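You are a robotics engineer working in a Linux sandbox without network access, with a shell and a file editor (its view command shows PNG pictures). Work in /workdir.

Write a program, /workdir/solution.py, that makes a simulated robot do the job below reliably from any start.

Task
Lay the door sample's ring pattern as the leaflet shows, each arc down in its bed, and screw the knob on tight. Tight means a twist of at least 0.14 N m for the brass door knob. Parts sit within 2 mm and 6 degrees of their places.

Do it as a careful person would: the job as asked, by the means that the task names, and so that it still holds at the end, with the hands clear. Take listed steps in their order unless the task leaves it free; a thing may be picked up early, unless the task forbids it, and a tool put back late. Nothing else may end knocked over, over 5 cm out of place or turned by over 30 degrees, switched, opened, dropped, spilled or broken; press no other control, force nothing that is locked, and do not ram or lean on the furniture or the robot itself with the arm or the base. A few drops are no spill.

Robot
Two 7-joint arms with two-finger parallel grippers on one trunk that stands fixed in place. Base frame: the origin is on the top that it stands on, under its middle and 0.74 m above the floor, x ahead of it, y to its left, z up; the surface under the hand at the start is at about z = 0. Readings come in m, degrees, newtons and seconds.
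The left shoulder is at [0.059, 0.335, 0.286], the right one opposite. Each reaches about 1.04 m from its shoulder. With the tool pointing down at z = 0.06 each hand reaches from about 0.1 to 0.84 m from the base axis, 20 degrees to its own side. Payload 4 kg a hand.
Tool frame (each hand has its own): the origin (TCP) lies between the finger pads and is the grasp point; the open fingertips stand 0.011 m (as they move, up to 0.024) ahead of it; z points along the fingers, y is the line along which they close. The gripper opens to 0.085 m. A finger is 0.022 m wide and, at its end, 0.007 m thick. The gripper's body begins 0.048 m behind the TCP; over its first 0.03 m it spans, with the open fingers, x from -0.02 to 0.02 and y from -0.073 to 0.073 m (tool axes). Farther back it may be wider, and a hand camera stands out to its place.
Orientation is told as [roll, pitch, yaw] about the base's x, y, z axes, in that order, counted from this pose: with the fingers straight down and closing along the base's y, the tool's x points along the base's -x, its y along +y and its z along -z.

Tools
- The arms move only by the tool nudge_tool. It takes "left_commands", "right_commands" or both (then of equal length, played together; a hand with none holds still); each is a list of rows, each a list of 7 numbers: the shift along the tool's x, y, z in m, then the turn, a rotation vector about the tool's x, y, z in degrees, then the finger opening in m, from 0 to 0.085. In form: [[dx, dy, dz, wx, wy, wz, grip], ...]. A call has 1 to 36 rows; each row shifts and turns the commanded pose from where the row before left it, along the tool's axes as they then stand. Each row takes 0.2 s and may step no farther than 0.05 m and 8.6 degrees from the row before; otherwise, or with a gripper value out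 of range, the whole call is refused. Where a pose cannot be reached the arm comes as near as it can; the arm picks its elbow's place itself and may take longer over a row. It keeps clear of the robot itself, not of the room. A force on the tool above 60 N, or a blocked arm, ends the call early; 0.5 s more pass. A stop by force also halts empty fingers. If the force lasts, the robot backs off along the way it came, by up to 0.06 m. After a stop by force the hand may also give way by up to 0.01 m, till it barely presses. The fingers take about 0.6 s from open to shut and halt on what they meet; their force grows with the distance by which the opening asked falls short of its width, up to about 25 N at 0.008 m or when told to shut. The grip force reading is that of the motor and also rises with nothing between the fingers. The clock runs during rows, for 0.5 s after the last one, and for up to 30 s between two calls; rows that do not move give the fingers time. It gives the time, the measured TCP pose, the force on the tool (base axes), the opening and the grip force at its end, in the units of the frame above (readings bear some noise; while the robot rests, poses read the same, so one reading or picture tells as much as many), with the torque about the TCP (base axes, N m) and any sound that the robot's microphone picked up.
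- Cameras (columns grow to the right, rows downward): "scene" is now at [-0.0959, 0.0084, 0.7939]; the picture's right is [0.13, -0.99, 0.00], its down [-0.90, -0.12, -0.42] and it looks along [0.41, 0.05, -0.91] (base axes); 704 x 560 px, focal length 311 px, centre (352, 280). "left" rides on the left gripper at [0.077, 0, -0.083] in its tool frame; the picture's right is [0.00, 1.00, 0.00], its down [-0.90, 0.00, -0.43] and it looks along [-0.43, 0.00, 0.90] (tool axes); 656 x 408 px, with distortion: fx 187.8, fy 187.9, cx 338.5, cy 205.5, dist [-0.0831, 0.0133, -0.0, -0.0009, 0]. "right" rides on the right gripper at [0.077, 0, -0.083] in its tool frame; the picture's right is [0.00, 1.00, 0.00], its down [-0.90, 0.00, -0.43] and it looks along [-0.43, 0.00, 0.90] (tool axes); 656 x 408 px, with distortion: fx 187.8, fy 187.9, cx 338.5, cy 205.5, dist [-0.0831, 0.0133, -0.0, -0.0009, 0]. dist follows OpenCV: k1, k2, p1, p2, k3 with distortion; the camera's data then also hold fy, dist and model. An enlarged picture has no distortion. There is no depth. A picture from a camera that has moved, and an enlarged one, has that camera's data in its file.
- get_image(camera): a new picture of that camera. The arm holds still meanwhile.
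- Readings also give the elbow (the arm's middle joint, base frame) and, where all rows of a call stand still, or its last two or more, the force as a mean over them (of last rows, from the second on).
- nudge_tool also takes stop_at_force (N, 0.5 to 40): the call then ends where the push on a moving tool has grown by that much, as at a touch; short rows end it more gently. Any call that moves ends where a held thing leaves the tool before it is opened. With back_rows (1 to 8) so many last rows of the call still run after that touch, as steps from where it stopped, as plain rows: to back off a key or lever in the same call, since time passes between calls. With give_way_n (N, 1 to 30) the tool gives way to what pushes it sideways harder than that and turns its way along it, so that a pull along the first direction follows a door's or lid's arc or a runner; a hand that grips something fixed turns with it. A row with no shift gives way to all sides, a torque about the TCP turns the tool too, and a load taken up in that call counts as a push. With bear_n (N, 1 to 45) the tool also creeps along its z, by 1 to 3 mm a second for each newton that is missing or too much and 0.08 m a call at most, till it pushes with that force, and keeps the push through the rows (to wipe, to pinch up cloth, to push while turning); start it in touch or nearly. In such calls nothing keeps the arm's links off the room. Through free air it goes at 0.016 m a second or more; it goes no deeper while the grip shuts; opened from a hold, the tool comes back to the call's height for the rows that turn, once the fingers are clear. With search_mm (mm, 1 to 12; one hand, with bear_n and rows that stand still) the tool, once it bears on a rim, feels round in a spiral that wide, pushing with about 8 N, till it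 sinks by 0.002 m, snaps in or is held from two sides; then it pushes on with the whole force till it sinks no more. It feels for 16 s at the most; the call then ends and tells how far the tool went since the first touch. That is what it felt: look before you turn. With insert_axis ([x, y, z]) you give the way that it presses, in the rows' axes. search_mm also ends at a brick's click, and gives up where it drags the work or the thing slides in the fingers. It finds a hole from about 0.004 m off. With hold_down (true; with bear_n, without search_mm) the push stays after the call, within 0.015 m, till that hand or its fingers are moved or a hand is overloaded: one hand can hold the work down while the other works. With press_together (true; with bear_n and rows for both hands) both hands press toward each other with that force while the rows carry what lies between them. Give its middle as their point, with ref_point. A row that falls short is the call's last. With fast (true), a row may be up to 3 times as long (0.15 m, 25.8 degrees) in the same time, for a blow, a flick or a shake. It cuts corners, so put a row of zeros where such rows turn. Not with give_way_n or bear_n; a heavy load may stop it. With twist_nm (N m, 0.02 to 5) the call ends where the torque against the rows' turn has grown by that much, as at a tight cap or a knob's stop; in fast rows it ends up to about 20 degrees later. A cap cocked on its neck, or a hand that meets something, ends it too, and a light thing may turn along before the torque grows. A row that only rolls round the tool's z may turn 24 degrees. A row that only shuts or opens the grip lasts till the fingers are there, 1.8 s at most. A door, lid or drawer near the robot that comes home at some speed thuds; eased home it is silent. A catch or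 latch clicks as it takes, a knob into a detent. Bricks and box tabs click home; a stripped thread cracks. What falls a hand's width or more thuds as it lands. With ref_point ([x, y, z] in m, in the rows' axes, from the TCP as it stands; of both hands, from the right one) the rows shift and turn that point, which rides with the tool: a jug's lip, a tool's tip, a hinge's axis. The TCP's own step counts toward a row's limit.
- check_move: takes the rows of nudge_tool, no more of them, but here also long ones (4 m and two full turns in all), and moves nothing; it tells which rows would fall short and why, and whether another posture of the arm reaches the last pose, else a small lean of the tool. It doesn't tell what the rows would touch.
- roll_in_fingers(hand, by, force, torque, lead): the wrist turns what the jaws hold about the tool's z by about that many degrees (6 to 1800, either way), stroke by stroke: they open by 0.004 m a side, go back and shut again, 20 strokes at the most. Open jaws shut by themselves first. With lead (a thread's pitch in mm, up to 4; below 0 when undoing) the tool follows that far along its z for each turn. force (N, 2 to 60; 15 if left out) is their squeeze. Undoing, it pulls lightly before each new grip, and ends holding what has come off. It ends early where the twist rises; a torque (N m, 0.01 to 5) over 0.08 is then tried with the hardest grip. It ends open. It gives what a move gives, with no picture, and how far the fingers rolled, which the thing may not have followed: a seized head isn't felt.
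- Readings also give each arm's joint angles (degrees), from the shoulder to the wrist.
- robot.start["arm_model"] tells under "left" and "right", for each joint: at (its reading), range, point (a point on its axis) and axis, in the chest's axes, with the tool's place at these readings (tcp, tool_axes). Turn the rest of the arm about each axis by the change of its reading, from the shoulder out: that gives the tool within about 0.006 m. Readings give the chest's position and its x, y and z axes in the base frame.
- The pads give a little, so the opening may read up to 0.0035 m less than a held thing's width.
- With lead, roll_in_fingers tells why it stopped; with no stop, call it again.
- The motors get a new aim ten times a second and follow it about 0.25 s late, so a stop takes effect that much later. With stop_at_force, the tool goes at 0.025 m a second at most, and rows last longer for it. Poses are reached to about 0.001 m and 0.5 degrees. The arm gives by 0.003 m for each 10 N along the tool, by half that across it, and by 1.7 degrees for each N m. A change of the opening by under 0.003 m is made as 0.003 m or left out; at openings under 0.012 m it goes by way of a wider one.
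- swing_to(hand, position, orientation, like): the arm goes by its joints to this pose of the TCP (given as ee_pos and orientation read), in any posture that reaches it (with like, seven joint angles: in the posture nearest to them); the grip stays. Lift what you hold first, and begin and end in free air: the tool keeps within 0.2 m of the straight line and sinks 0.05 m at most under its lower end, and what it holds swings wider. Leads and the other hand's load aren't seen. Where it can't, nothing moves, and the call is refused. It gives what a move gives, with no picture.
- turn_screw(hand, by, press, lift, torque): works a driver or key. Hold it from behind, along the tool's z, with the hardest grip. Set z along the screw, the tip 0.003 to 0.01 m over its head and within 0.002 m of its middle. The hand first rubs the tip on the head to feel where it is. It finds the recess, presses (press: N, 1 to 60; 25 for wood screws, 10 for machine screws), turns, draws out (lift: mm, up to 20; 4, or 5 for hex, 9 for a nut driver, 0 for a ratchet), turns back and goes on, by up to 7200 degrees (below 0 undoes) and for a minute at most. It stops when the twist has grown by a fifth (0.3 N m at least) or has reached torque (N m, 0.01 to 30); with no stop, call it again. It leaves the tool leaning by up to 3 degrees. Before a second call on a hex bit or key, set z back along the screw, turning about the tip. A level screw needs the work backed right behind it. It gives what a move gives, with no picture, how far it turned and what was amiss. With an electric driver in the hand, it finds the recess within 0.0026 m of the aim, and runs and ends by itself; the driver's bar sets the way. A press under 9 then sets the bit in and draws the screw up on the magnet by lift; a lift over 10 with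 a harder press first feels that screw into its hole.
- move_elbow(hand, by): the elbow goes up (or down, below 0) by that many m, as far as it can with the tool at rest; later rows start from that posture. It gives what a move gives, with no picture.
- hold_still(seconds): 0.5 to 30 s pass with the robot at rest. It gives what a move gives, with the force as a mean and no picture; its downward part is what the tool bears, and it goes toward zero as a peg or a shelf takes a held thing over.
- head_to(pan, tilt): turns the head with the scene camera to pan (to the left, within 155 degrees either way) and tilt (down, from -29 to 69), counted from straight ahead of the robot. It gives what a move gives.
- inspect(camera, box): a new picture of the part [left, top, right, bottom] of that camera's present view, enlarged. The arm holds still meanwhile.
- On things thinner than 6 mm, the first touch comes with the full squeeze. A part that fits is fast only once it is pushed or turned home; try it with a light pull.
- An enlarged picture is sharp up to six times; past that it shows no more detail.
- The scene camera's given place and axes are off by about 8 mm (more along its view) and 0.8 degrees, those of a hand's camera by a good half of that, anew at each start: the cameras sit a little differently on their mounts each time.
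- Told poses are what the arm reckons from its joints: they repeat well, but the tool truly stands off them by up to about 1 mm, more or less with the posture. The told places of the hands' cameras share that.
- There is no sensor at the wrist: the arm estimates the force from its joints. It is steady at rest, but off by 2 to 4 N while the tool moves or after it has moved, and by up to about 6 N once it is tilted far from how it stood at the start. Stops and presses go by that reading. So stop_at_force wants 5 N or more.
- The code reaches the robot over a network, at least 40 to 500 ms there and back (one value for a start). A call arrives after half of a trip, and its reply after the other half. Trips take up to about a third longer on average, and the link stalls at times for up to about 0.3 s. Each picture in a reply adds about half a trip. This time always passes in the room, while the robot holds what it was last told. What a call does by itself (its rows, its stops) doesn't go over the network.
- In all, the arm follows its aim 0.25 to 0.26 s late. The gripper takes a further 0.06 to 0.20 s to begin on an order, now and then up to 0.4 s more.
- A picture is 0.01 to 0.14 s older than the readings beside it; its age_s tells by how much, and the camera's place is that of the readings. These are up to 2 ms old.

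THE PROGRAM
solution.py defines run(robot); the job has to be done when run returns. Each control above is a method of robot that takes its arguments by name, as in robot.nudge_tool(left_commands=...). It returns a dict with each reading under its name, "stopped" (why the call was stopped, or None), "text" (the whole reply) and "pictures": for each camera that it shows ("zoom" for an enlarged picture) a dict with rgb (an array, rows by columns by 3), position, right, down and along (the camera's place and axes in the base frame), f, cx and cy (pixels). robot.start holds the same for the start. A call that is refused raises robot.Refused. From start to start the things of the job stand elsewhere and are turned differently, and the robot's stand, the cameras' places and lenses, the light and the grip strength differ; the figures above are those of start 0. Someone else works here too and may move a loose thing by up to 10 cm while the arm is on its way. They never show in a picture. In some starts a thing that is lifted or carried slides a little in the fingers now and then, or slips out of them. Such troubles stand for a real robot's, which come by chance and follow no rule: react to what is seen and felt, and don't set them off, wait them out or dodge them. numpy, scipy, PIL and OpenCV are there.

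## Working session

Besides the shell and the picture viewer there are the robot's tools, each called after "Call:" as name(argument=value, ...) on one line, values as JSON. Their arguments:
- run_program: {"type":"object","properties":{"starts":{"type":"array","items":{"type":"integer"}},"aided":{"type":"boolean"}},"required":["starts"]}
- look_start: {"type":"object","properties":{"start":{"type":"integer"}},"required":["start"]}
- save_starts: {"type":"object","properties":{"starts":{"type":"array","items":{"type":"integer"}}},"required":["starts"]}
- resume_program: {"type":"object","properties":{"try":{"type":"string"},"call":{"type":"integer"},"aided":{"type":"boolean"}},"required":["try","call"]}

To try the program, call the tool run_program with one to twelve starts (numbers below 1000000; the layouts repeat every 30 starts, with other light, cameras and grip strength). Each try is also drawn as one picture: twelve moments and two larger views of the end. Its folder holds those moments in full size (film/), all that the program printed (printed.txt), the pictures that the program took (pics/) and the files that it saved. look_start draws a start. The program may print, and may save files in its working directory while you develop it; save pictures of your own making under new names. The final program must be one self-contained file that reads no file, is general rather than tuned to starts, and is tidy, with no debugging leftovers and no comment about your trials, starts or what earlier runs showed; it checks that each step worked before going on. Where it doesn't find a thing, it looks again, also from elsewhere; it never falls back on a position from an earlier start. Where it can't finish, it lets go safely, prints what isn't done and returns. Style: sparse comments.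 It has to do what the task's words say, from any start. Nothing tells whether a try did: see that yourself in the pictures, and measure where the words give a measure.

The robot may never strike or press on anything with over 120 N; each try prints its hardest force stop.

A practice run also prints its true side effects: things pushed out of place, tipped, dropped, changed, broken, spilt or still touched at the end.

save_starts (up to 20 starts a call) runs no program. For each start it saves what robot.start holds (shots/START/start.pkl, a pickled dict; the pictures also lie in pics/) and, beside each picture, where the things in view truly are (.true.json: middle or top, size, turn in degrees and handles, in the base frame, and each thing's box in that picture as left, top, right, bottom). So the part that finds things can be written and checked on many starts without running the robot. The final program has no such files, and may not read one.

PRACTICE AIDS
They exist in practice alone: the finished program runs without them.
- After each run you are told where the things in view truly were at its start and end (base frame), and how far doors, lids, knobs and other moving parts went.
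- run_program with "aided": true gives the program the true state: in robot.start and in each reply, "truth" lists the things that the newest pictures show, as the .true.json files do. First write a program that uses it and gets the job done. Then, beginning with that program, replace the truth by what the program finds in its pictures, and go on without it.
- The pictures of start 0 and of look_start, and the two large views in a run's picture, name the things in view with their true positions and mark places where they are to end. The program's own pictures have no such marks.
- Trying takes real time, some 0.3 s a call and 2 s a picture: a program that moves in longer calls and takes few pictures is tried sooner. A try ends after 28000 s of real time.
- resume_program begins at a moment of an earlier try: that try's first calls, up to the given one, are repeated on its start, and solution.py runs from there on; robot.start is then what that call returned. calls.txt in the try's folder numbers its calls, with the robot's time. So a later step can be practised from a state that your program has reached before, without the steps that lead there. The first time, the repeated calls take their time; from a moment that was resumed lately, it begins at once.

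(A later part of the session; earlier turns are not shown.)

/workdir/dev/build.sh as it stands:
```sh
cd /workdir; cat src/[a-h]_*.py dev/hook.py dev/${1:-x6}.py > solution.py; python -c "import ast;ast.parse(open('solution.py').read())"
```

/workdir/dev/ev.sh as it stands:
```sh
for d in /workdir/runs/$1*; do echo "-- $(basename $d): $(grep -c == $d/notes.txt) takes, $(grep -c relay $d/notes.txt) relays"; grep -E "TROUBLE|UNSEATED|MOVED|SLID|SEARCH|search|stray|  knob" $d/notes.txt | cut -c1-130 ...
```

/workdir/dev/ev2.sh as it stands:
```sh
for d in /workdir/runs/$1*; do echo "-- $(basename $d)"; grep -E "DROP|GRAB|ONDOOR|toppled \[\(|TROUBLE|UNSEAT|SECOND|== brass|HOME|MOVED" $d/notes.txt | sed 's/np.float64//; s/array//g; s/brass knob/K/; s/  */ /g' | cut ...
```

```bash
cd /workdir; cat src/f_*.py src/g_*.py
```

```text
PAD_HALF, BED_GRIP, TABLE_GRIP = 0.011, 0.0085, 0.0105
CARRY, LOOK_BACK, NEAR_BACK = 0.05, 0.10, 0.035


@dataclass(eq=False)
class Way:
    """How to take a part; hold is the tool's frame in the part's.

    With rest, the part is laid there instead of its place; lean is the step from there to where it is let go.
    """
    hand: str
    hold: np.ndarray
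    width: float
    opening: float
    cost: float
    rest: np.ndarray = None
    lean: np.ndarray = None


def raised(pose, height):
    return flat(z=height) @ pose


def backed(pose, distance):
    return pose @ flat(z=-distance)


def grip_width(kind):
    """The opening at which flat pads hold the part."""
    if kind == "knob":
        return KNOB_WIDTH
    inner = ARCS[kind][0] - ARC_WIDTH / 2
    return ARC_WIDTH + inner - np.sqrt(inner ** 2 - PAD_HALF ** 2)


def pinch(spot, width, depth, pitch):
    """The tool's frame for pads that reach so deep under a spot, leaning by pitch about their closing line."""
    anchor = -PAD_HALF * np.clip(pitch / (45 * DEG), -1, 1)
    sunk = (PAD_HALF - abs(anchor)) * abs(np.sin(pitch)) - depth
    return spot @ flat(z=sunk) @ DOWN @ frame(turn=(0, pitch, 0)) @ frame((-anchor, 0, -fingertip(width)))


def holds(kind, seating):
    """Ways to hold a part as (tool's frame in the part's, width, cost); with seating, only those fit to seat it."""
    width = grip_width(kind)
    pitches = [] if seating else [15, 25, 35, 45, 55] + [75] * (kind == "knob")
    for pitch in np.radians([0] + [side * pitch for pitch in pitches for side in (1, -1)]):
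        cost = abs(pitch) / (15 * DEG)
        if kind == "knob":
            for yaw in range(0, 360, 15):
                yield flat(z=-0.008, yaw=yaw * DEG) @ DOWN @ frame(turn=(0, pitch, 0)) @ flat(z=0.008 - fingertip(width)), width, cost
                if not seating:
                    yield pinch(flat(z=-0.013, yaw=yaw * DEG) @ DOWN, width, 0.0095, pitch), width, cost + 3
                    yield pinch(flat(z=-KNOB_HEIGHT, yaw=yaw * DEG) @ DOWN, KNOB_FOOT, 0.01, pitch), KNOB_FOOT, cost + 7
            continue
        radius, half = ARCS[kind]
        depths = [(BED_GRIP, 0)] if seating else [(TABLE_GRIP, 0)] if pitch else [(TABLE_GRIP, 0), (0.0055, 1.5)]
        for along, flip, (depth, extra) in itertools.product(np.linspace(-1, 1, 7) * (half * DEG * radius - 0.014), (90, -90), depths):
            spot = flat(-radius, yaw=along / radius) @ flat(radius - (width - ARC_WIDTH) / 2, yaw=flip * DEG)
            yield pinch(spot, width, depth, pitch), width, cost + extra + abs(along) / 0.02
        if kind == "corner" and not seating:
            x, y, _ = arc_line(kind, ARC_WIDTH / 2, 2)[0][1]
            for shift, flip in itertools.product((0, 0.005, -0.005) if cost < 2 else (0,), (0, np.pi)):
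                yield pinch(flat(x + shift, yaw=flip), 2 * y, TABLE_GRIP, pitch), 2 * y, cost + 3 + 100 * abs(shift)
        if not seating and not pitch:
            for (point, side), flip in itertools.product(zip(arc_line(kind, 0, 3, 0.005)[0], (-90, 90, -90)), (90, -90)):
                spot = frame(point - (0, 0, ARC_HEIGHT / 2), (0, side * DEG, 0)) @ flat(yaw=flip * DEG)
                yield pinch(spot, ARC_HEIGHT, 0.002, 0), ARC_HEIGHT, 8


def leans(part, hold):
    """Steps from a part's frame, as it should rest, to those at which this hold may let it go, each with its cost.

    From a lean, an arc falls flat; the knob falls on its side, from where another hold can right it.
    """
    lean, axis = (105, hold[:3, 1]) if part.kind == "knob" else (45, (0, 1, 0))
    steps = [(np.linalg.inv(part.tipped(0).pose) @ part.tipped(angle, axis).pose, 3.0 * bool(angle))
             for angle in ((0, lean, -lean) if part.toppled else (0,))]
    return [(step, cost) for step, cost in steps if (step @ hold)[2, 2] < -0.55]


class Planner:
    def __init__(self, rig):
        self.rig, self.room, self.failed = rig, rig.room, []

    def effort(self, hand, tools, opening, ignore, seat=False):
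        """What it costs to work with the tool at these frames (inf if it can't), and the postures."""
        arm, tools = self.rig.arms[hand], np.reshape(tools, (-1, 4, 4))
        stages = np.stack([tools, raised(tools, CARRY), backed(tools, NEAR_BACK), backed(tools, 0.07 if seat else LOOK_BACK)], 1)
        postures = arm.solve(stages).reshape(-1, 4, 7)
        costs = np.full(len(tools), np.inf)
        valid = np.nan_to_num(np.ptp(postures, axis=1), nan=np.inf).max(1) < 40 * DEG
        if not valid.any():
            return costs, postures[:, 0]
        gaps = self.rig.clearance(hand, postures[valid].reshape(-1, 7), opening, ignore=ignore, other_posture=REST).reshape(-1, 4)
        elbow, wrist = postures[valid, 0, 3] / DEG, abs(postures[valid, 0, 5]) / DEG
        costs[valid] = (np.maximum(0, 0.006 - gaps[:, 0]) * (0 if seat else 500) + np.maximum(0, 0.015 - gaps[:, 1:].min(1)) * 100
                        + np.maximum(0, 40 - elbow) / 20 + np.maximum(0, 20 - wrist) / 10
                        + np.where((gaps[:, 0] > 0.0005) & (gaps[:, 1:].min(1) > 0.003), 0, np.inf))
        for failed_hand, failed, penalty in self.failed:
            costs[(failed_hand == hand) & (abs(tools - failed).max((1, 2)) < 0.05)] += penalty
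        return costs, postures[:, 0]

    def takes(self, hand, part, seating):
        """The ways in which a hand can take the part, each with its posture."""
        frames, widths, costs = map(np.array, zip(*holds(part.kind, seating)))
        level = abs((part.pose @ frames)[:, 2, 1]) < 0.6
        ways = []
        for width, (play, extra) in itertools.product(np.unique(widths[level]), ((0.012, 0.0), (0.005, 1.0))):
            some = level & (widths == width)
            efforts, postures = self.effort(hand, part.pose @ frames[some], width + play, [part])
            ways += [(Way(hand, hold, width, width + play, cost + extra), posture)
                     for hold, cost, posture in zip(frames[some], costs[some] + efforts, postures) if np.isfinite(cost)]
        return ways

    def seats(self, hand, part, goal, frames):
        """What it costs to bring a part to its place with each hold, and the postures there."""
        return self.effort(hand, goal.pose @ np.array(frames), grip_width(goal.kind) + 0.005, [part], seat=True)

    def direct(self, part, goal):
        """The best way to take the part straight to its place, or None."""
        ways = []
        for hand in HANDS:
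            options = self.takes(hand, part, True)
            if not options:
                continue
            for (way, start), cost, end in zip(options, *self.seats(hand, part, goal, [way.hold for way, _ in options])):
                way.cost += cost + 0.3 * abs(end[6] - start[6]) / np.pi + 0.5 * (abs(self.rig.posture(hand) - REST).max() < 0.1)
                ways += [way] if np.isfinite(way.cost) else []
        return min(ways, key=lambda way: way.cost, default=None)

    def free_poses(self, part):
        """Frames at which the part could lie on the table, clear of everything."""
        poses = np.array([flat(x, y + self.room.door[1, 3], part.height, yaw * DEG) for x in np.arange(0.13, 0.62, 0.035)
                          for y in np.arange(-0.525, 0.53, 0.035) for yaw in range(0, 360, 45)])
        points = (local(part.pose, part.core())[::2] @ poses[:, :3, :3].transpose(0, 2, 1) + poses[:, None, :3, 3]).reshape(-1, 3)
        gaps = np.minimum(self.room.low_distance(points, [part]), self.room.fixture_distance(points) - 0.03).reshape(len(poses), -1).min(1)
        return poses[gaps > 0.032], gaps[gaps > 0.032]

    def parking(self, hand):
        """The nearest free spot on which the hand can lay what it holds, or None."""
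        part = self.rig.carried(hand)
        poses, gaps = self.free_poses(part)
        costs = 3 * np.linalg.norm(poses[:, :3, 3] - part.place, axis=1) + 50 * np.maximum(0, 0.055 - gaps)
        for batch in np.array_split(np.argsort(costs), 1 + len(costs) // 150):
            tools = poses[batch] @ np.linalg.inv(self.rig.held[hand].pose)
            total = costs[batch] + self.effort(hand, tools, self.rig.width(hand) + 0.008, [])[0]
            if np.isfinite(total).any():
                return poses[batch[total.argmin()]]
        return None

    def relay(self, part, goal):
        """A way to lay the part on a free spot from which a hand can take it to its place, or None."""
        plain = [hold for hold, _, cost in holds(part.kind, True) if cost < 0.01]
        plain = plain[::max(1, len(plain) // 2)]
        poses, gaps = self.free_poses(part)
        costs = np.full(len(poses), np.inf)
        for hand in HANDS:
            reach = np.linalg.norm(poses[:, :2, 3] - self.rig.arms[hand].shoulder[:2], axis=1)
            costs = np.minimum(costs, np.where(abs(reach - 0.47) < 0.18, self.seats(hand, part, goal, plain)[0].min() + 5 * abs(reach - 0.47), np.inf))
        costs += 3 * np.linalg.norm(poses[:, :3, 3] - part.place, axis=1) + 50 * np.maximum(0, 0.055 - gaps)
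        order = np.argsort(costs)[:np.isfinite(costs).sum()]
        options = [replace(way, lean=lean, cost=way.cost + extra) for hand in HANDS for way, _ in self.takes(hand, part, False)
                   for lean, extra in leans(part, way.hold)]
        for way in sorted(options, key=lambda way: way.cost)[:24 if part.toppled else 12]:
            for batch in np.array_split(order, 1 + len(order) // 150):
                total = costs[batch] + self.effort(way.hand, poses[batch] @ way.lean @ way.hold, way.opening, [part])[0]
                for index in batch[np.argsort(total)[:min(3, np.isfinite(total).sum())]]:
                    if self.direct(part.at(poses[index]), goal):
                        return replace(way, rest=poses[index])
        return None


def surroundings(part, margin):
    return (part.core()[:, None] + BALL * (margin, margin, 0.01) + (0, 0, 0.005)).reshape(-1, 3)


class Lookout:
    """Keeps the room up to date from the cameras."""

    def __init__(self, rig):
        self.rig, self.room, self.rejected = rig, rig.room, Counter()

    def scene(self, pan, tilt):
        self.rig.call("head_to", pan=pan, tilt=tilt)
        lens = self.rig.lenses["scene"]
        middle = np.array([lens["cx"], lens["cy"]])
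        return self.rig.picture("scene", np.r_[middle * (1 - lens["f"] / 640), middle * (1 + lens["f"] / 640)])

    def find_fixtures(self):
        """Find the door and the leaflet; gives the view and the door as seen in it."""
        for hand in HANDS:
            self.rig.travel(hand, OVERLOOK)
        bases = [flat(0.35, 0, z, yaw * DEG) for yaw in range(-45, 45, 5) for z in (-0.02, 0, 0.02)]
        for pan, tilt in ((0, 58), (20, 54), (-20, 54), (0, 48), (0, 66)):
            view = self.scene(pan, tilt)
            door = find_door(view, bases, 0.33)
            leaflet = None if door is None else find_leaflet(view, flat(door[0, 3] + 0.2, door[1, 3]))
            if leaflet is not None:
                door = face_name_plate(view, door)
                self.room.door, self.room.leaflet = flat(*door[:2, 3], 0, yaw_of(door)), leaflet
                return view, np.linalg.inv(view.pose) @ door
        raise Trouble("the door and its leaflet weren't found")

    def sight_door(self, hand):
        """Look at the door from three sides; gives each view with the door as seen in it."""
        rig, door, sightings = self.rig, self.room.door, []
        rig.travel(other(hand), REST)
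        poses = [door @ flat(z=0.13, yaw=yaw * DEG) @ DOWN @ flat(-0.03) for yaw in range(0, 360, 45)]
        spots = [(posture, pose) for posture, pose in zip(rig.arms[hand].solve(poses), poses)
                 if np.isfinite(posture).all() and rig.clearance(hand, posture)[0] > 0.02]
        for twist in np.radians([-90, 0, 90, 135, 45, -45]):
            if len(sightings) == 3 or not spots:
                break
            rig.travel(hand, *spots.pop(np.argmin([abs(posture[6] - twist) for posture, _ in spots])))
            view = rig.look(hand, apply(door, spokes(np.arange(8) * np.pi / 4) * 0.135 + (0, 0, DOOR_TOP)))
            seen = find_door(view, [raised(door, z) for z in np.linspace(-0.03, 0.03, 16)], 0.05)
            if seen is not None:
                sightings.append((view, np.linalg.inv(view.pose) @ seen))
        if len(sightings) < 2:
            raise Trouble(f"the {hand} camera didn't make out the door")
        return sightings

    def get_bearings(self):
        """Find everything, and calibrate the cameras on the door."""
        sightings = [self.find_fixtures()]
        views = [sightings[0][0]] + self.overlook(0)
        for hand in HANDS:
            sightings += self.sight_door(hand)
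        self.room.door, self.rig.mounts = calibrate(sightings, self.room.door)
        for view in views:
            view.mount = self.rig.mounts[view.camera]
            view.hide()
        self.find_leaflet_again(views[0])
        self.room.register(distinct([part for view in views for part in self.find_parts(view)]))
        for number in range(1, 4):
            if self.room.missing():
                note('search first', dict(self.room.missing()))
                self.survey(number)

    def find_leaflet_again(self, view):
        leaflet = find_leaflet(view, self.room.leaflet)
        if leaflet is not None:
            self.room.leaflet = leaflet

    def overlook(self, number):
        """Views of the whole table; each number stands for other viewpoints."""
        swivel, lean = ((0, 0), (30, 15), (-18, 25), (48, 5))[number]
        views = []
        for hand in HANDS:
            with suppress(Refusal):
                self.rig.travel(hand, OVERLOOK + np.radians([swivel, lean, 0, -lean, 0, 0, 0]))
        for hand, side in zip(HANDS, (1, -1)):
            for xs in ((0.0, 0.34), (0.26, 0.62 + lean / 200)):
                views.append(self.rig.look(hand, [(x, self.room.door[1, 3] + side * y, 0) for x in xs for y in (0.02, TABLE_HALF)]))
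        return views + [self.scene(pan, 54) for pan in (30, -30)]

    def survey(self, number):
        views = self.overlook(number) + [self.scene(0, 58)]
        self.find_leaflet_again(views[-1])
        self.room.register(distinct([part for view in views for part in self.find_parts(view)]))
        visited = []
        for place in self.clues(views):
            if self.room.missing() and len(visited) < 3 and all(np.linalg.norm(place - spot) > 0.08 for spot in visited):
                note('clue', place.round(3))
                visited.append(place)
                self.gather(self.views_round(place))

    def hide_leaflet(self, view, pieces=()):
        view.hide([apply(self.room.leaflet @ flat(0.004), leaflet_corners()), *pieces])

    def hide_known(self, view):
        room = self.room
        self.hide_leaflet(view, [apply(room.door, box_corners(*box)) for box in DOOR_BOXES]
                          + [piece for part in room.loose + room.laid for piece in part.slices()])

    def clues(self, views):
        """Places where a missing part's colour shows and nothing known lies; those that most views agree on come first."""
        places = []
        for view in views:
            self.hide_known(view)
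            places += [place for part in self.room.absent() for _, place in blobs(view, part.colour, self.room.over_table)]
        return sorted(places, key=lambda place: -(np.linalg.norm(places - place, axis=1) < 0.02).sum())

    def find_parts(self, view):
        """The parts that lie on the table in a view."""
        strays = [part for part in self.room.loose if not part.on_table]

        def wanted(point):
            return (self.room.over_table(point) and not self.room.on_door(point)
                    and all(np.hypot(*(part.core() - point).T[:2]).min() > 0.025 for part in strays))

        self.hide_leaflet(view)
        return find_arcs(view, wanted) + find_knobs(view, wanted)

    def notice(self, view):
        """Bring the loose parts up to date with a close view."""
        found = self.find_parts(view)
        for part in list(self.room.loose):
            if overlap(part, found) or fit_part([view], part, ON_TABLE, (0.002,))[2].mean() < 0.4:
                continue
            self.room.loose.remove(part)
            if part.toppled:
                fitted = fit_outline([view], part, ON_TABLE, (0.004, 0.002, 0.0015))
                fitted = part if fitted.score < 0.65 and colour_fills(view, part) else fitted
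            else:
                fitted = fit_along(lambda guess: fit_part([view], guess, ON_TABLE, (0.004, 0.002, 0.0015))[0], part)
            found += [fitted] if fitted.score > 0.55 else []
        self.room.register(found)

    def look_at(self, hand, part, margin):
        """Look at a loose part again; gives it as it now lies, or None if it isn't where it was."""
        self.notice(self.rig.look(hand, surroundings(part, margin)))
        for seen in self.room.loose:
            if seen.name == part.name and departure(part, seen) < 0.012:
                if part.kind == "knob" and part.on_table:
                    seen.pose = flat(*seen.place, yaw_of(part.pose))
                return seen
        return None

    def viewpoints(self, hand, centre):
        """For each of four sides, the postures and tool frames from which this hand's camera sees a point."""
        rig, sides = self.rig, []
        for bearing in np.radians([45, 135, 225, 315]):
            for height, yaws in ((0.19, (90, -90, 120, -120)), (0.24, (90, -90, 135, -135, 180))):
                eye = centre + 0.09 * spokes(bearing) + (0, 0, height)
                poses = [flat(*eye, bearing + yaw * DEG) @ DOWN @ frame(-rig.eyes[hand][:3, 3]) for yaw in yaws]
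                spots = [(posture, pose) for posture, pose in zip(rig.arms[hand].solve(poses), poses)
                         if np.isfinite(posture).all() and rig.clearance(hand, posture, other_posture=REST)[0] > 0.02]
                if spots:
                    sides.append(spots)
                    break
        return sides

    def views_round(self, centre):
        """Views of the patch round a point, from all sides that a hand can reach."""
        rig, views = self.rig, []
        sides = {hand: self.viewpoints(hand, centre) for hand in HANDS}
        hand = max(HANDS, key=lambda hand: len(sides[hand]) - rig.tool(hand)[2, 3])
        rig.travel(other(hand), REST)
        for spots in sides[hand]:
            rig.travel(hand, *min(spots, key=lambda spot: abs(spot[0] - rig.posture(hand)).sum()))
            views.append(rig.look(hand, centre + spokes(np.arange(8) * np.pi / 4) * 0.16))
        return views

    def locate_door(self, view, covers):
        """The door's frame as this view tells it, from the walls and arcs that these parts don't cover."""
        door, groups = self.room.door, []
        covered = view.silhouette([piece for part in covers + self.room.laid for piece in part.slices()])
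        for points, normals, style in (WALLS, RIM):
            band = apply(door, points[:, None] + normals[:, None] * np.array([-0.0012, 0, 0.0012])[:, None])
            bare = np.nan_to_num(view.sample(covered, band), nan=1).max(1) == 0
            groups += [(points[bare], normals[bare], style)] if bare.sum() > 8 else []
        for part in self.room.laid:
            place, (points, normals) = np.linalg.inv(door) @ part.pose, part.edges()
            groups.append((apply(place, points[::2]), normals[::2] @ place[:3, :3].T, "strongest"))
        view.hide([piece for part in covers for piece in part.slices()])
        door, fits, seen = fit([view], door, [groups], (0.001, 0.001, 0.0005, 0.002, 0.002, 0.003), (0.003, 0.002, 0.0015))
        note('  door', fits.sum(), seen.sum(), mm(self.room.door, door))
        view.hide()
        if share(fits, seen) < 0.5 or fits.sum() < 40:
            raise Trouble("the door's beds weren't made out")
        return door

    def door_views(self, centre=None):
        """Views of the door, each with its camera set right by what it shows."""
        views = self.views_round(apply(self.room.door, (0, 0, DOOR_TOP)) if centre is None else centre)
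        if len(views) < 2:
            raise Trouble("the door can't be seen from two sides")
        for view in views:
            view.told = self.room.door @ np.linalg.inv(self.locate_door(view, [])) @ view.told
            view.hide()
        return views

    def judge(self, views, bed):
        """The arc of this bed as the views show it, and whether it is down."""
        part = fit_along(lambda guess: fit_part(views, guess, ANYHOW, (0.003, 0.002, 0.0015, 0.0015))[0], bed)
        shift, limit = part.core() - bed.core(), min(0.0018, 0.0008 + 0.0003 * self.rejected[bed])
        rise = max(shift[[0, -1], 2].max(), shift[:, 2].max() - 0.0006)
        note('  check', bed.name, round(part.score, 2), (shift[[0, 7, 14], 2] * 1e3).round(1), round(np.hypot(*shift.T[:2]).max() * 1e3, 1))
        return part, part.score > 0.55 and rise < limit and np.hypot(*shift.T[:2]).max() < limit + 0.0012

    def check_beds(self):
        """Count as loose again each laid arc that, on a closer look too, stands proud of its bed or has left it."""
        views = self.door_views()
        for bed in [part for part in self.room.laid if part.kind != "knob"]:
            if len(witnesses(views, bed)) > 1 and self.judge(views, bed)[1]:
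                continue
            note('SECOND', bed.name)
            views += self.door_views(0.7 * bed.place + 0.3 * self.room.door[:3, 3])
            part, down = self.judge(views, bed)
            if not down:
                self.rejected[bed] += 1
                note('UNSEATED', bed.name)
                self.room.laid.remove(bed)
                self.room.loose += [part] if part.score > 0.7 else []
        self.gather(views)

    def knob_on_door(self):
        """The middle of a knob that has fallen on the door, or None."""
        room, spot = self.room, None
        gilded = [piece for part in room.laid if part.colour == "gold" for piece in part.slices()]
        for needed in (0.5, 0.68):
            views = self.door_views(spot)
            for view in views:
                self.hide_leaflet(view, gilded + [apply(room.door, box_corners(*NAME_PLATE))])
            spot, score = find_brass(views, room.door)
            note('brass', spot.round(3), round(score, 2))
            if score < needed:
                return None
        return spot if room.on_door(spot) else None

    def gather(self, views):
        """Add the missing parts that these views of one patch show, however they lie."""
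        missing = self.room.missing()

        def wanted(part):
            return (any(name.endswith(part.name if part.colour else f"{part.kind} arc") for name in missing)
                    and self.room.over_table(part.place) and self.room.low_distance(part.core()).min() > 0.001)

        for view in views:
            self.hide_leaflet(view)
        found = find_strays(views, wanted) if missing and len(views) > 1 else []
        found = [part for part in found if min(self.room.low_distance(part.points()).min(), part.points()[:, 2].min()) < 0.004]
        for part in found:
            note('stray', part.name, round(part.score, 2), part.place.round(4), round(tilt_of(part.pose) / DEG))
            if part.core()[:, 2].max() < ARC_HEIGHT / 2 + 0.0035:
                part.pose = flat(*part.place[:2], ARC_HEIGHT, yaw_of(part.pose))
        self.room.register(found)
        for view in views if self.room.missing() else ():
            self.notice(view)
        for view in views:
            self.hide_known(view)
        for part in self.room.absent():
            found = find_toppled(views, part, self.room.over_table)[:1]
            note('toppled', [(p.name, round(p.score, 2), p.points().mean(0).round(4), p.pose[2, :3].round(2)) for p in found])
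            self.room.register(found)

    def search(self, name, near=None):
        """Look for a missing part: round a point, on the door, then over the whole table from several sides."""
        looks = [] if near is None else [lambda: self.gather(self.views_round(near * (1, 1, 0)))]
        surveys = [lambda number=number: self.survey(number) for number in range(4)]
        for look in looks + surveys[:1] + [lambda: self.gather(self.door_views())] + surveys[1:]:
            if name in self.room.missing():
                note('search', name)
                look()
        if name in self.room.missing():
            raise Trouble(f"the {name} wasn't found")
```

```bash
cd /workdir; cat src/h_*.py src/z_*.py; cat dev/hook.py dev/x6.py dev/x9.py
```

```text
TRIES, KNOB_TWIST, THREAD_LEAD, THREAD_START = 5, 0.3, 1.0, 0.0063


class Job:
    def __init__(self, robot):
        self.room = Room()
        self.rig = Rig(robot, self.room)
        self.lookout, self.planner = Lookout(self.rig), Planner(self.rig)
        self.due, self.attempt, self.lost, self.bumps = [], None, None, 0
        self.checked = self.tight = False

    def go(self, hand, pose):
        posture = self.rig.arms[hand].solve(pose)[0]
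        if not np.isfinite(posture).all():
            raise Trouble(f"out of the {hand} arm's reach")
        self.rig.travel(hand, posture, pose)

    def forget(self, part):
        """Have a part looked for afresh before the next try."""
        self.room.loose.remove(part)
        self.lost = part

    def approach(self, part, way):
        """Bring the open hand over the part; gives the part as it lies, or None if the way no longer suits."""
        rig, hand = self.rig, way.hand
        rig.travel(other(hand), REST)
        rig.grip(hand, way.opening)
        self.go(hand, backed(part.pose @ way.hold, LOOK_BACK))
        seen = self.lookout.look_at(hand, part, 0.06)
        if seen:
            rig.move(hand, backed(seen.pose @ way.hold, NEAR_BACK))
            seen = self.lookout.look_at(hand, seen, 0.03)
        if seen:
            posture = rig.arms[hand].solve(seen.pose @ way.hold, rig.posture(hand))
            if np.isfinite(posture).all() and rig.clearance(hand, posture, ignore=[seen])[0] > -0.001:
                return seen
        rig.move(hand, backed(part.pose @ way.hold, LOOK_BACK))
        if not seen:
            self.lookout.notice(rig.look(hand, surroundings(part, 0.16)))
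            self.lookout.search(part.name, part.place)
        return None

    def take(self, part, way):
        """Pick the part up; gives False if it doesn't lie as it did."""
        rig, hand = self.rig, way.hand
        self.attempt = hand, part.pose @ way.hold
        seen = self.approach(part, way)
        if not seen:
            return False
        grasp = seen.pose @ way.hold
        rig.move(hand, backed(grasp, 0.016))
        if rig.move(hand, grasp, stop_at_force=10):
            raise Trouble(f"the fingers met something beside the {part.name}")
        rig.grip(hand, 0.0)
        note('width', part.name, round(way.width, 4), rig.width(hand), rig.reading[hand + '_finger_force'], 'moved', round(departure(part, seen), 4))
        if not -0.005 < rig.width(hand) - way.width < 0.003:
            self.forget(seen)
            raise Trouble(f"the fingers didn't close on the {part.name}")
        self.room.loose.remove(seen)
        gripped = fit_held(rig.look(hand, surroundings(seen, 0.015)), seen, rig.tool(hand), 1e-5)
        note('gripped', round(gripped.score, 2), mm(seen.pose, gripped.pose))
        gripped = gripped if gripped.score > 0.65 else seen
        rig.held[hand] = gripped.at(np.linalg.inv(rig.tool(hand)) @ gripped.pose)
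        rig.move(hand, raised(rig.aim[hand], max(0.02, CARRY - seen.points()[:, 2].min())))
        return True

    def let_go(self, hand):
        self.rig.held[hand] = None
        self.rig.grip(hand, min(0.085, self.rig.width(hand) + 0.008))

    def put_down(self, hand, pose, lean=np.eye(4)):
        rig, part = self.rig, self.rig.held[hand]
        tool = pose @ lean @ np.linalg.inv(part.pose)
        self.attempt = hand, tool
        self.go(hand, raised(tool, CARRY))
        rig.move(hand, raised(tool, 0.015))
        rig.move(hand, tool, stop_at_force=8)
        self.room.loose.append(part.at(pose))
        self.let_go(hand)
        rig.move(hand, backed(rig.aim[hand], LOOK_BACK))
        self.lookout.notice(rig.look(hand, surroundings(part.at(pose), 0.05)))
        self.lookout.search(part.name, pose[:3, 3])

    def fetch(self, goal):
        """Get a part for this place into a hand that can bring it there; gives the hand."""
        for _ in range(TRIES):
            if not any(part.name == goal.name for part in self.room.loose):
                self.lookout.search(goal.name)
            parts = sorted((part for part in self.room.loose if part.name == goal.name), key=lambda part: departure(part, goal))
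            parts = [part for part in parts if not part.on_table][:1] or parts
            ways = [(way, part) for part in parts for way in [self.planner.direct(part, goal)] if way]
            ways = ways or [(way, part) for part in parts for way in [self.planner.relay(part, goal)] if way]
            if not ways:
                self.forget(parts[0])
                raise Trouble(f"no way to take the {goal.name}")
            way, part = min(ways, key=lambda entry: entry[0].cost)
            note('==', part.name, way.hand, round(way.cost, 1), 'direct' if way.rest is None else 'relay', round(tilt_of(way.hold) / DEG), way.lean is not None and round(tilt_of(way.lean) / DEG), self.rig.reading['t'])
            if not self.take(part, way):
                note('MOVED')
                continue
            if way.rest is None:
                return way.hand
            self.put_down(way.hand, way.rest, way.lean)
        raise Trouble(f"the {goal.name} couldn't be taken")

    def line_up(self, hand, goal):
        """Look at the held part over its place; gives the tool's frame that would seat it."""
        rig, part = self.rig, self.rig.carried(hand)
        view = rig.look(hand, np.vstack([surroundings(part, 0.012), surroundings(goal, 0.035)]))
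        fitted = fit_held(view, part, rig.tool(hand), 1e-5)
        note('  held', round(fitted.score, 2), mm(part.pose, fitted.pose))
        if fitted.score > 0.7 and departure(part, fitted) > 0.002:
            note('SLID')
            rig.held[hand] = part.at(np.linalg.inv(rig.tool(hand)) @ fitted.pose)
        door = self.lookout.locate_door(view, [rig.carried(hand)])
        return door @ np.linalg.inv(self.room.door) @ goal.pose @ np.linalg.inv(rig.held[hand].pose)

    def bring(self, hand, goal):
        """Carry the held part to just over its place; gives the tool's frame that would seat it."""
        self.attempt = hand, goal.pose @ np.linalg.inv(self.rig.held[hand].pose)
        self.go(hand, raised(self.attempt[1], CARRY - BED_FLOOR))
        self.rig.move(hand, raised(self.line_up(hand, goal), 0.019))
        return self.line_up(hand, goal)

    def lay(self, bed):
        """Lower an arc in small circles, so that it finds its way between the walls; tells whether it seems to be in."""
        rig, hand = self.rig, self.fetch(bed)
        seat = self.bring(hand, bed)
        stopped = rig.move(hand, raised(seat, 0.003), stop_at_force=10)
        note('  seat', bool(stopped), mm(seat, rig.tool(hand)), rig.reading[hand + '_wrist_force'])
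        if rig.tool(hand)[2, 3] - seat[2, 3] > 0.007:
            note('TROUBLE blocked', bed.name)
            self.planner.failed.append((*self.attempt, 2.0))
            return False
        angles = np.linspace(0, 6 * np.pi, 37)[1:]
        radii = 0.0025 * np.minimum(1, np.minimum(angles, angles[-1] - angles) / 2)
        rig.follow(hand, [rig.aim[hand] @ flat(radius * np.cos(angle), radius * np.sin(angle), 0.0045 * angle / angles[-1], 10 * radius * np.sin(1.5 * angle))
                          for angle, radius in zip(angles, radii)])
        note('  rub', mm(seat, rig.tool(hand)), rig.reading[hand + '_wrist_force'], rig.reading['stopped'])
        self.let_go(hand)
        self.room.laid.append(bed)
        rig.move(hand, raised(rig.aim[hand], 0.06))
        view = rig.look(hand, surroundings(bed, 0.03))
        laid = fit_along(lambda guess: fit_part([view], guess, ON_TABLE, (0.003, 0.0015))[0], bed)
        note('  laid', round(laid.score, 2), round(departure(bed, laid) * 1e3, 1))
        return laid.score > 0.55 and departure(bed, laid) < 0.0035

    def fill_beds(self):
        """Lay arcs until all that are due are seen to be down."""
        for _ in range(2 * TRIES):
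            for bed in self.due:
                if bed not in self.room.laid and not self.persist(self.lay, bed):
                    break
            self.persist(self.lookout.check_beds)
            if len(self.room.laid) == len(self.due):
                self.checked = True
                return
        raise Trouble("an arc wouldn't go down in its bed")

    def set_knob(self, goal):
        """Set the knob on the stud, down to the start of its thread; gives the hand, which still holds it."""
        if not self.checked:
            self.fill_beds()
        rig, hand = self.rig, self.fetch(goal)
        turned = [goal.pose @ flat(yaw=yaw * DEG) for yaw in range(0, 360, 15)]
        wrists = rig.arms[hand].solve(turned @ np.linalg.inv(rig.held[hand].pose))[:, 6]
        seat = self.bring(hand, goal.at(turned[np.nan_to_num(abs(wrists), nan=np.inf).argmin()]))
        rig.move(hand, raised(seat, 0.003), stop_at_force=8)
        note('  touch', mm(seat, rig.tool(hand)))
        if rig.tool(hand)[2, 3] - seat[2, 3] > THREAD_START + 0.002:
            rig.follow(hand, [rig.aim[hand]] * 2, bear_n=8, search_mm=5)
            note('  SEARCH', mm(seat, rig.tool(hand)), rig.reading['stopped'])
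        miss = rig.tool(hand)[:3, 3] - seat[:3, 3]
        if not 0.0035 < miss[2] < THREAD_START + 0.003 or np.hypot(*miss[:2]) > 0.006:
            raise Trouble("the knob didn't go onto the stud")
        rig.held[hand] = None
        self.room.laid.append(goal)
        return hand

    def tighten(self, hand):
        """Turn the knob until it holds the twist twice without giving way."""
        rig = self.rig
        for _ in range(8):
            stopped = rig.call("roll_in_fingers", hand=hand, by=1800, force=25, torque=KNOB_TWIST, lead=THREAD_LEAD)
            rig.aim[hand], rig.opening[hand] = rig.tool(hand), rig.width(hand)
            note('  roll', rig.tool(hand)[:3, 3].round(4), rig.reading['fingers rolled'], stopped)
            if "torque asked" in (stopped or "") and abs(rig.reading["fingers rolled"]) < 20:
                return
        raise Trouble("the knob doesn't come tight")

    def knob_is_home(self, goal):
        knob = fit_part(self.lookout.door_views(), goal, (0.02, 0.02, 0.02, 0.1, 0.1, 1e-4), (0.004, 0.002, 0.0012))[0]
        note('  knob', round(knob.score, 2), mm(goal.pose, knob.pose))
        return knob.score > 0.55 and departure(goal, knob) < 0.002

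    def park(self, hand):
        spot = self.planner.parking(hand)
        if spot is None:
            raise Trouble(f"no place to put the {self.rig.held[hand].name}")
        self.put_down(hand, spot)

    def clear_door(self):
        """If the knob has fallen on the door, take it however it lies and put it on the table."""
        rig, spot = self.rig, self.lookout.knob_on_door()
        if spot is None:
            return
        knob = knob_seat().at(flat(*spot[:2], np.clip(spot[2] + 0.008, 0.05, 0.055)))
        way = min((way for hand in HANDS for way, _ in self.planner.takes(hand, knob, True)), key=lambda way: way.cost, default=None)
        if way is None:
            raise Trouble("no way to take the knob off the door")
        hand, grasp = self.attempt = way.hand, knob.pose @ way.hold
        rig.travel(other(hand), REST)
        rig.grip(hand, 0.06)
        self.go(hand, raised(grasp, CARRY))
        rig.move(hand, grasp, stop_at_force=8)
        rig.grip(hand, 0.0)
        note('GRAB', rig.width(hand))
        rig.held[hand] = knob.at(np.linalg.inv(way.hold))
        rig.move(hand, raised(grasp, CARRY))
        self.park(hand)

    def recover(self):
        """Get the hands free and clear, and find what has slipped."""
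        rig = self.rig
        for hand in HANDS:
            if not rig.held[hand] and rig.opening[hand] == 0 and rig.width(hand) > 0.008:
                self.let_go(hand)
            if rig.tool(hand)[2, 3] < 0.08:
                rig.move(hand, backed(rig.tool(hand), 0.04))
            if rig.held[hand]:
                self.park(hand)
        if self.lost:
            if self.lost.kind == "knob" and self.lost.name in self.room.missing():
                self.clear_door()
            self.lookout.search(self.lost.name, self.lost.place)
            self.lost = None

    def persist(self, action, *arguments):
        """Do something, and after a mishap put things right and try again."""
        for tries_left in reversed(range(TRIES)):
            try:
                self.recover()
                self.attempt = None
                return action(*arguments)
            except Trouble as trouble:
                note('TROUBLE', trouble, self.rig.reading['t'])
                self.bumps += isinstance(trouble, Bump)
                if not tries_left or self.bumps > 2:
                    raise
                if isinstance(trouble, Slip):
                    self.lost, self.checked = trouble.part, False
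                elif self.attempt:
                    self.planner.failed.append((*self.attempt, np.inf if isinstance(trouble, Bump) else 2.0))

    def work(self):
        self.persist(self.lookout.get_bearings)
        for step in beds():
            self.due += [bed.at(self.room.door @ bed.pose) for bed in step]
            self.fill_beds()
        goal = knob_seat().at(self.room.door @ knob_seat().pose)
        self.tighten(self.persist(self.set_knob, goal))
        if not self.persist(self.knob_is_home, goal):
            raise Trouble("the knob has stopped short of the door")
        self.tight = True

    def stand_down(self):
        """Set down whatever is still held and take the hands clear."""
        rig, self.lost = self.rig, None
        with suppress(Trouble):
            self.recover()
        for hand in HANDS:
            with suppress(Trouble):
                if rig.held[hand]:
                    rig.move(hand, raised(rig.aim[hand], -rig.carried(hand).points()[:, 2].min()), stop_at_force=8)
                    self.let_go(hand)
                    rig.move(hand, backed(rig.aim[hand], 0.06))
                rig.travel(hand, REST)

    def undone(self):
        arcs = INVENTORY - Counter(part.name for part in self.room.laid + [knob_seat()])
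        return [f"lay {count} {name}" for name, count in arcs.items()] + ["screw the knob on tight"] * (not self.tight)


def run(robot):
    job = Job(robot)
    try:
        job.work()
    except Trouble as trouble:
        print(f"Stopped: {trouble}. Not done: {', '.join(job.undone())}.")
    finally:
        job.stand_down()


import pickle as _pickle
LOG=[]
class Spy:
    def __init__(s,robot): s.robot=robot;s.start=robot.start;s.Refused=robot.Refused;s.last=robot.start;s.zoom=None
    def __getattr__(s,n):
        def f(**k):
            r=getattr(s.robot,n)(**k)
            if n=='inspect': s.zoom=r
            elif n!='check_move': s.last=r
            return r
        return f
_picture=Rig.picture
def _pic(rig,camera,box,distance=1.0):
    v=_picture(rig,camera,box,distance);z=dict(rig.robot.zoom['pictures']['zoom'])
    z['rgb']=cv2.imencode('.png',z['rgb'])[1]
    import inspect as _i
    LOG.append(dict(h=camera,dist=distance,pic=z,mount=v.mount,blockers=[np.float32(b) for b in v.blockers],tag='/'.join(f.function for f in _i.stack(0)[1:5]),truth=rig.robot.zoom.get('truth'),
      r={k:x for k,x in rig.reading.items() if k not in('pictures','truth','text','arm_model')},door=rig.room.door,leaflet=rig.room.leaflet,
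      held=[(p.kind,p.colour,p.pose) for p in [rig.held.get(camera)] if p],laid=[(p.kind,p.colour,p.pose) for p in rig.room.laid],loose=[(p.kind,p.colour,p.pose) for p in rig.room.loose]))
    return v
Rig.picture=_pic
def save(**k): _pickle.dump(dict(log=LOG,**k),open('log.pkl','wb'))
def mm(a,b): return ' '.join('%.1f'%x for x in between(a,b)*np.r_[[1e3]*3,[1/DEG]*3])
NOTES=open('notes.txt','w')
def note(*a): print(*a,'#%d'%len(LOG),file=NOTES,flush=True)
def run(robot):
    import traceback
    job=Job(Spy(robot))
    try: job.work()
    except Trouble as trouble: print(f"Stopped: {trouble}. Not done: {', '.join(job.undone())}.")
    except Exception: print(traceback.format_exc()[-700:])
    try: job.stand_down()
    except Exception: print(traceback.format_exc()[-400:])
    save(door=job.room.door,mounts=job.rig.mounts,leaflet=job.room.leaflet)
def tknob(job): return [(t['centre'],t['tilt']) for t in job.rig.robot.zoom['truth'] if 'knob' in t['name']]
def drops(job,goal):
    rig,room=job.rig,job.room;rng=np.random.default_rng(int(abs(room.door[1,3])*1e7))
    left=[6];bring=job.bring;kod=job.lookout.knob_on_door
    def k2():
        s=kod();note('ONDOOR',s if s is None else s.round(3),tknob(job));return s
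    job.lookout.knob_on_door=k2
    def fake(hand,g):
        if g.kind=='knob' and left[0]:
            left[0]-=1;r,a=.125*np.sqrt(rng.random()),rng.uniform(0,6.3)
            job.go(hand,flat(*(r*spokes(np.array(a))))@raised(g.pose@np.linalg.inv(rig.held[hand].pose),.025))
            p=rig.carried(hand);rig.held[hand]=None;rig.grip(hand,.045);rig.move(hand,raised(rig.aim[hand],.04));rig.grip(hand,0);note('DROP',p.place.round(3));raise Slip(p)
        return bring(hand,g)
    job.bring=fake
    for k in range(3):
        try: hand=job.persist(job.set_knob,goal);break
        except Slip as t: job.lost,job.checked=t.part,False
    job.tighten(hand);note('HOME',job.knob_is_home(goal))
def run(robot):
    import traceback
    job=Job(Spy(robot));rig=job.rig
    try:
        job.persist(job.lookout.get_bearings)
        for step in beds(): job.due+=[b.at(job.room.door@b.pose) for b in step];job.fill_beds()
        drops(job,knob_seat().at(job.room.door@knob_seat().pose))
    except Exception: print(traceback.format_exc()[-700:])
    job.stand_down()
    save(door=job.room.door,mounts=job.rig.mounts,leaflet=job.room.leaflet)
```

```bash
cd /workdir; sh dev/build.sh x9; wc -l solution.py
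```

```text
1834 solution.py
```

Call:
run_program(starts=[43,47], aided=true)

```text
start 43: the program ran to its end; ended at 1648 s after 780 calls; force stops 0; side effects: none; picture: runs/030_start43/film.png
truly, at the start (base frame, m): cream inner arc middle [0.049, -0.099, 0.007], turned -164.0 degrees; teal inner arc middle [0.579, -0.442, 0.007], turned -11.0 degrees; gold middle arc middle [0.32, -0.244, 0.007], turned -67.0 degrees; cream middle arc middle [0.157, -0.171, 0.007], turned 7.0 degrees; gold middle arc middle [0.203, -0.296, 0.007], turned 129.0 degrees; cream middle arc middle [0.365, -0.379, 0.007], turned 172.0 degrees; teal outer arc middle [0.248, 0.216, 0.007], turned -91.0 degrees; gold outer arc middle [0.424, 0.239, 0.007], turned -84.0 degrees; teal outer arc middle [0.577, 0.423, 0.007], turned -134.0 degrees; gold outer arc middle [0.343, 0.295, 0.007], turned -91.0 degrees; cream corner arc middle [0.361, 0.538, 0.007], turned -68.0 degrees; cream corner arc middle [0.158, 0.272, 0.007], turned -104.0 degrees; cream corner arc middle [0.198, 0.341, 0.007], turned -84.0 degrees; brass door knob middle [0.527, -0.112, 0.019], turned 67.0 degrees; door sample leaflet middle [0.663, 0.037, 0.133], turned -91.0 degrees
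truly, at the end (base frame, m): cream inner arc middle [0.381, 0.0, 0.025], turned -89.0 degrees; teal inner arc middle [0.338, 0.0, 0.025], turned 90.0 degrees; gold middle arc middle [0.401, 0.041, 0.025], turned -45.0 degrees; cream middle arc middle [0.401, -0.042, 0.025], turned -135.0 degrees; gold middle arc middle [0.319, -0.041, 0.025], turned 135.0 degrees; cream middle arc middle [0.319, 0.042, 0.025], turned 45.0 degrees; teal outer arc middle [0.422, 0.061, 0.025], turned -45.0 degrees; gold outer arc middle [0.421, -0.061, 0.025], turned -135.0 degrees; teal outer arc middle [0.299, -0.062, 0.025], turned 135.0 degrees; gold outer arc middle [0.299, 0.061, 0.025], turned 45.0 degrees; cream corner arc middle [0.259, 0.101, 0.025], turned -136.0 degrees; cream corner arc middle [0.461, 0.101, 0.025], turned 135.0 degrees; cream corner arc middle [0.259, -0.101, 0.025], turned -45.0 degrees; cream corner arc middle [0.461, -0.101, 0.025], turned 46.0 degrees; brass door knob middle [0.36, 0.0, 0.037], turned 161.0 degrees

start 47: the program ran to its end; ended at 2115 s after 909 calls; force stops 0; side effects: none; picture: runs/030_start47/film.png
truly, at the start (base frame, m): cream inner arc middle [0.388, -0.486, 0.007], turned 84.0 degrees; gold middle arc middle [0.187, -0.629, 0.007], turned -91.0 degrees; cream middle arc middle [0.19, -0.345, 0.007], turned 130.0 degrees; gold middle arc middle [0.296, -0.492, 0.007], turned 42.0 degrees; cream middle arc middle [0.592, -0.466, 0.007], turned -152.0 degrees; teal outer arc middle [0.324, 0.152, 0.007], turned -2.0 degrees; gold outer arc middle [0.473, -0.017, 0.007], turned -130.0 degrees; teal outer arc middle [0.139, 0.005, 0.007], turned 123.0 degrees; gold outer arc middle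 [0.496, 0.332, 0.007], turned -17.0 degrees; cream corner arc middle [0.247, 0.086, 0.007], turned -90.0 degrees; cream corner arc middle [0.497, 0.237, 0.007], turned -81.0 degrees; cream corner arc middle [0.25, 0.264, 0.007], turned -59.0 degrees; cream corner arc middle [0.339, 0.247, 0.007], turned 167.0 degrees; brass door knob middle [0.384, -0.389, 0.019], turned 80.0 degrees; door sample leaflet middle [0.664, -0.082, 0.133], turned -91.0 degrees
truly, at the end (base frame, m): cream inner arc middle [0.381, -0.2, 0.025], turned -90.0 degrees; teal inner arc middle [0.339, -0.2, 0.025], turned 90.0 degrees; gold middle arc middle [0.401, -0.158, 0.025], turned -45.0 degrees; cream middle arc middle [0.319, -0.158, 0.025], turned 45.0 degrees; gold middle arc middle [0.319, -0.241, 0.025], turned 135.0 degrees; cream middle arc middle [0.401, -0.241, 0.025], turned -135.0 degrees; teal outer arc middle [0.422, -0.139, 0.025], turned -45.0 degrees; gold outer arc middle [0.421, -0.261, 0.025], turned -135.0 degrees; teal outer arc middle [0.299, -0.261, 0.025], turned 135.0 degrees; gold outer arc middle [0.299, -0.139, 0.025], turned 45.0 degrees; cream corner arc middle [0.259, -0.301, 0.025], turned -44.0 degrees; cream corner arc middle [0.461, -0.099, 0.025], turned 135.0 degrees; cream corner arc middle [0.259, -0.099, 0.025], turned -135.0 degrees; cream corner arc middle [0.461, -0.301, 0.025], turned 45.0 degrees; brass door knob middle [0.36, -0.2, 0.037], turned -178.0 degrees
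```

```bash
cd /workdir; sh dev/ev2.sh 030; sh dev/ev.sh 030 | cut -c1-600; grep -E "blocked|arm was stopped" runs/030*/notes.txt
```

```text
-- 030_start43
== K right 0.0 direct 0 False 682.5 #121|DROP [0.306 0.101 0.08 ] #124|TROUBLE the K slipped out 700.6 #124|ONDOOR [0.3 0.108 0.044] [([0.303, 0.105, 0.037], 0)] #132|GRAB 0.0315 #132|== K right 0.0 direct 0 False 774.8 #137|DROP [0.367 0.03 0.08 ] #140|TROUBLE the K slipped out 792.0 #140|ONDOOR [0.368 0.028 0.056] [([0.367, 0.029, 0.051], 0)] #148|GRAB 0.0313 #148|== K left 0.0 direct 0 False 873.4 #153|DROP [0.437 0.03 0.08 ] #156|TROUBLE the K slipped out 896.5 #156|ONDOOR [0.452 0.032 0.044] [([0.445, 0.031, 0.04], 45)] #164|GRAB 0.0319 #164|toppled [('K', (0.68), ([0.4476, 0.2103, 0.0162]), ([-0.94, 0. ,|== K left 3.0 relay 45 0 998.2 #173|== K left 0.2 direct 0 False 1037.2 #177|DROP [0.307 0.039 0.08 ] #180|TROUBLE the K slipped out 1066.0 #180|ONDOOR [0.308 0.04 0.056] [([0.307, 0.039, 0.051], 0)] #188|GRAB 0.0315 #188|== K left 0.0 direct 0 False 1151.5 #193|DROP [0.373 0.081 0.08 ] #196|TROUBLE the K slipped out 1181.6 #196|ONDOOR [0.372 0.084 0.048] [([0.373, 0.082, 0.041], 0)] #204|GRAB 0.0319 #204|== K left 0.0 direct 0 False 1250.9 #209|DROP [0.375 0. 0.08 ] #212|TROUBLE the K slipped out 1274.1 #212|ONDOOR [0.352 0. 0.044] [([0.353, 0.0, 0.038], 107)] #220|GRAB 0.0315 #220|toppled [('K', (0.72), ([0.3631, 0.2019, 0.016 ]), ([-0.95, -0.0|== K left 1.7 relay 25 0 1370.8 #229|== K left 0.0 direct 0 False 1398.5 #233|HOME True #242
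-- 030_start47
MOVED #114|== K right 0.1 direct 0 False 809.1 #128|DROP [ 0.347 -0.314 0.08 ] #131|TROUBLE the K slipped out 841.4 #131|ONDOOR None [([0.305, -0.461, 0.014], 76)] #135|toppled [('K', (0.72), ([ 0.3032, -0.4611, 0.0159]), ([-0.95, 0.|== K right 1.7 relay 25 0 971.7 #154|== K right 0.2 direct 0 False 1007.3 #158|DROP [ 0.31 -0.115 0.08 ] #161|TROUBLE the K slipped out 1035.4 #161|ONDOOR [ 0.312 -0.123 0.056] [([0.31, -0.116, 0.051], 0)] #169|GRAB 0.0315 #169|SECOND cream corner arc #174|== K right 0.1 direct 0 False 1152.7 #178|DROP [ 0.417 -0.091 0.08 ] #181|TROUBLE the K slipped out 1180.1 #181|ONDOOR [ 0.412 -0.092 0.056] [([0.417, -0.091, 0.037], 0)] #189|GRAB 0.0315 #189|SECOND cream corner arc #194|== K right 0.0 direct 0 False 1294.9 #198|DROP [ 0.359 -0.151 0.08 ] #201|TROUBLE the K slipped out 1323.1 #201|ONDOOR [ 0.352 -0.139 0.032] [([0.355, -0.142, 0.04], 46)] #209|GRAB 0.0325 #209|toppled [('K', (0.76), ([0.3359, 0.0139, 0.0163]), ([-0.91, 0.22|SECOND cream corner arc #229|== K left 1.7 relay 25 0 1495.0 #233|== K left 0.2 direct 0 False 1530.4 #237|DROP [ 0.265 -0.247 0.079] #240|TROUBLE the K slipped out 1557.1 #240|ONDOOR [ 0.24 -0.255 0.032] [([0.247, -0.255, 0.032], 76)] #248|GRAB 0.0319 #248|toppled [('K', (0.75), ([ 0.1374, -0.2039, 0.0159]), ([-0.95, 0.|SECOND cream corner arc #256|== K left 4.0 relay 55 0 1697.4 #260|== K left 0.0 direct 0 False 1734.0 #264|DROP [ 0.325 -0.104 0.08 ] #267|TROUBLE the K slipped out 1760.8 #267|ONDOOR [ 0.324 -0.111 0.056] [([0.324, -0.104, 0.051], 0)] #275|GRAB 0.0315 #275|SECOND gold outer arc #280|== K left 0.0 direct 0 False 1860.4 #284|HOME True #293
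-- 030_start43: 25 takes, 4 relays
TROUBLE the brass knob slipped out 700.6 #124|TROUBLE the brass knob slipped out 792.0 #140|TROUBLE the brass knob slipped out 896.5 #156|search brass knob #165|TROUBLE the brass knob slipped out 1066.0 #180|TROUBLE the brass knob slipped out 1181.6 #196|TROUBLE the brass knob slipped out 1274.1 #212|search brass knob #221|  knob 0.85 -0.0 -0.0 0.2 0.1 -0.2 0.0 #242
-- 030_start47: 28 takes, 6 relays
MOVED #114|TROUBLE the brass knob slipped out 841.4 #131|search brass knob #135|search brass knob #139|TROUBLE the brass knob slipped out 1035.4 #161|TROUBLE the brass knob slipped out 1180.1 #181|TROUBLE the brass knob slipped out 1323.1 #201|search brass knob #210|search brass knob #214|TROUBLE the brass knob slipped out 1557.1 #240|search brass knob #249|TROUBLE the brass knob slipped out 1760.8 #267|  knob 0.85 0.1 -0.0 0.4 0.0 -0.1 -0.0 #293
```

```bash
cd /workdir; sh dev/build.sh x6; cp -r src src_bak5
```

```text
(no output)
```

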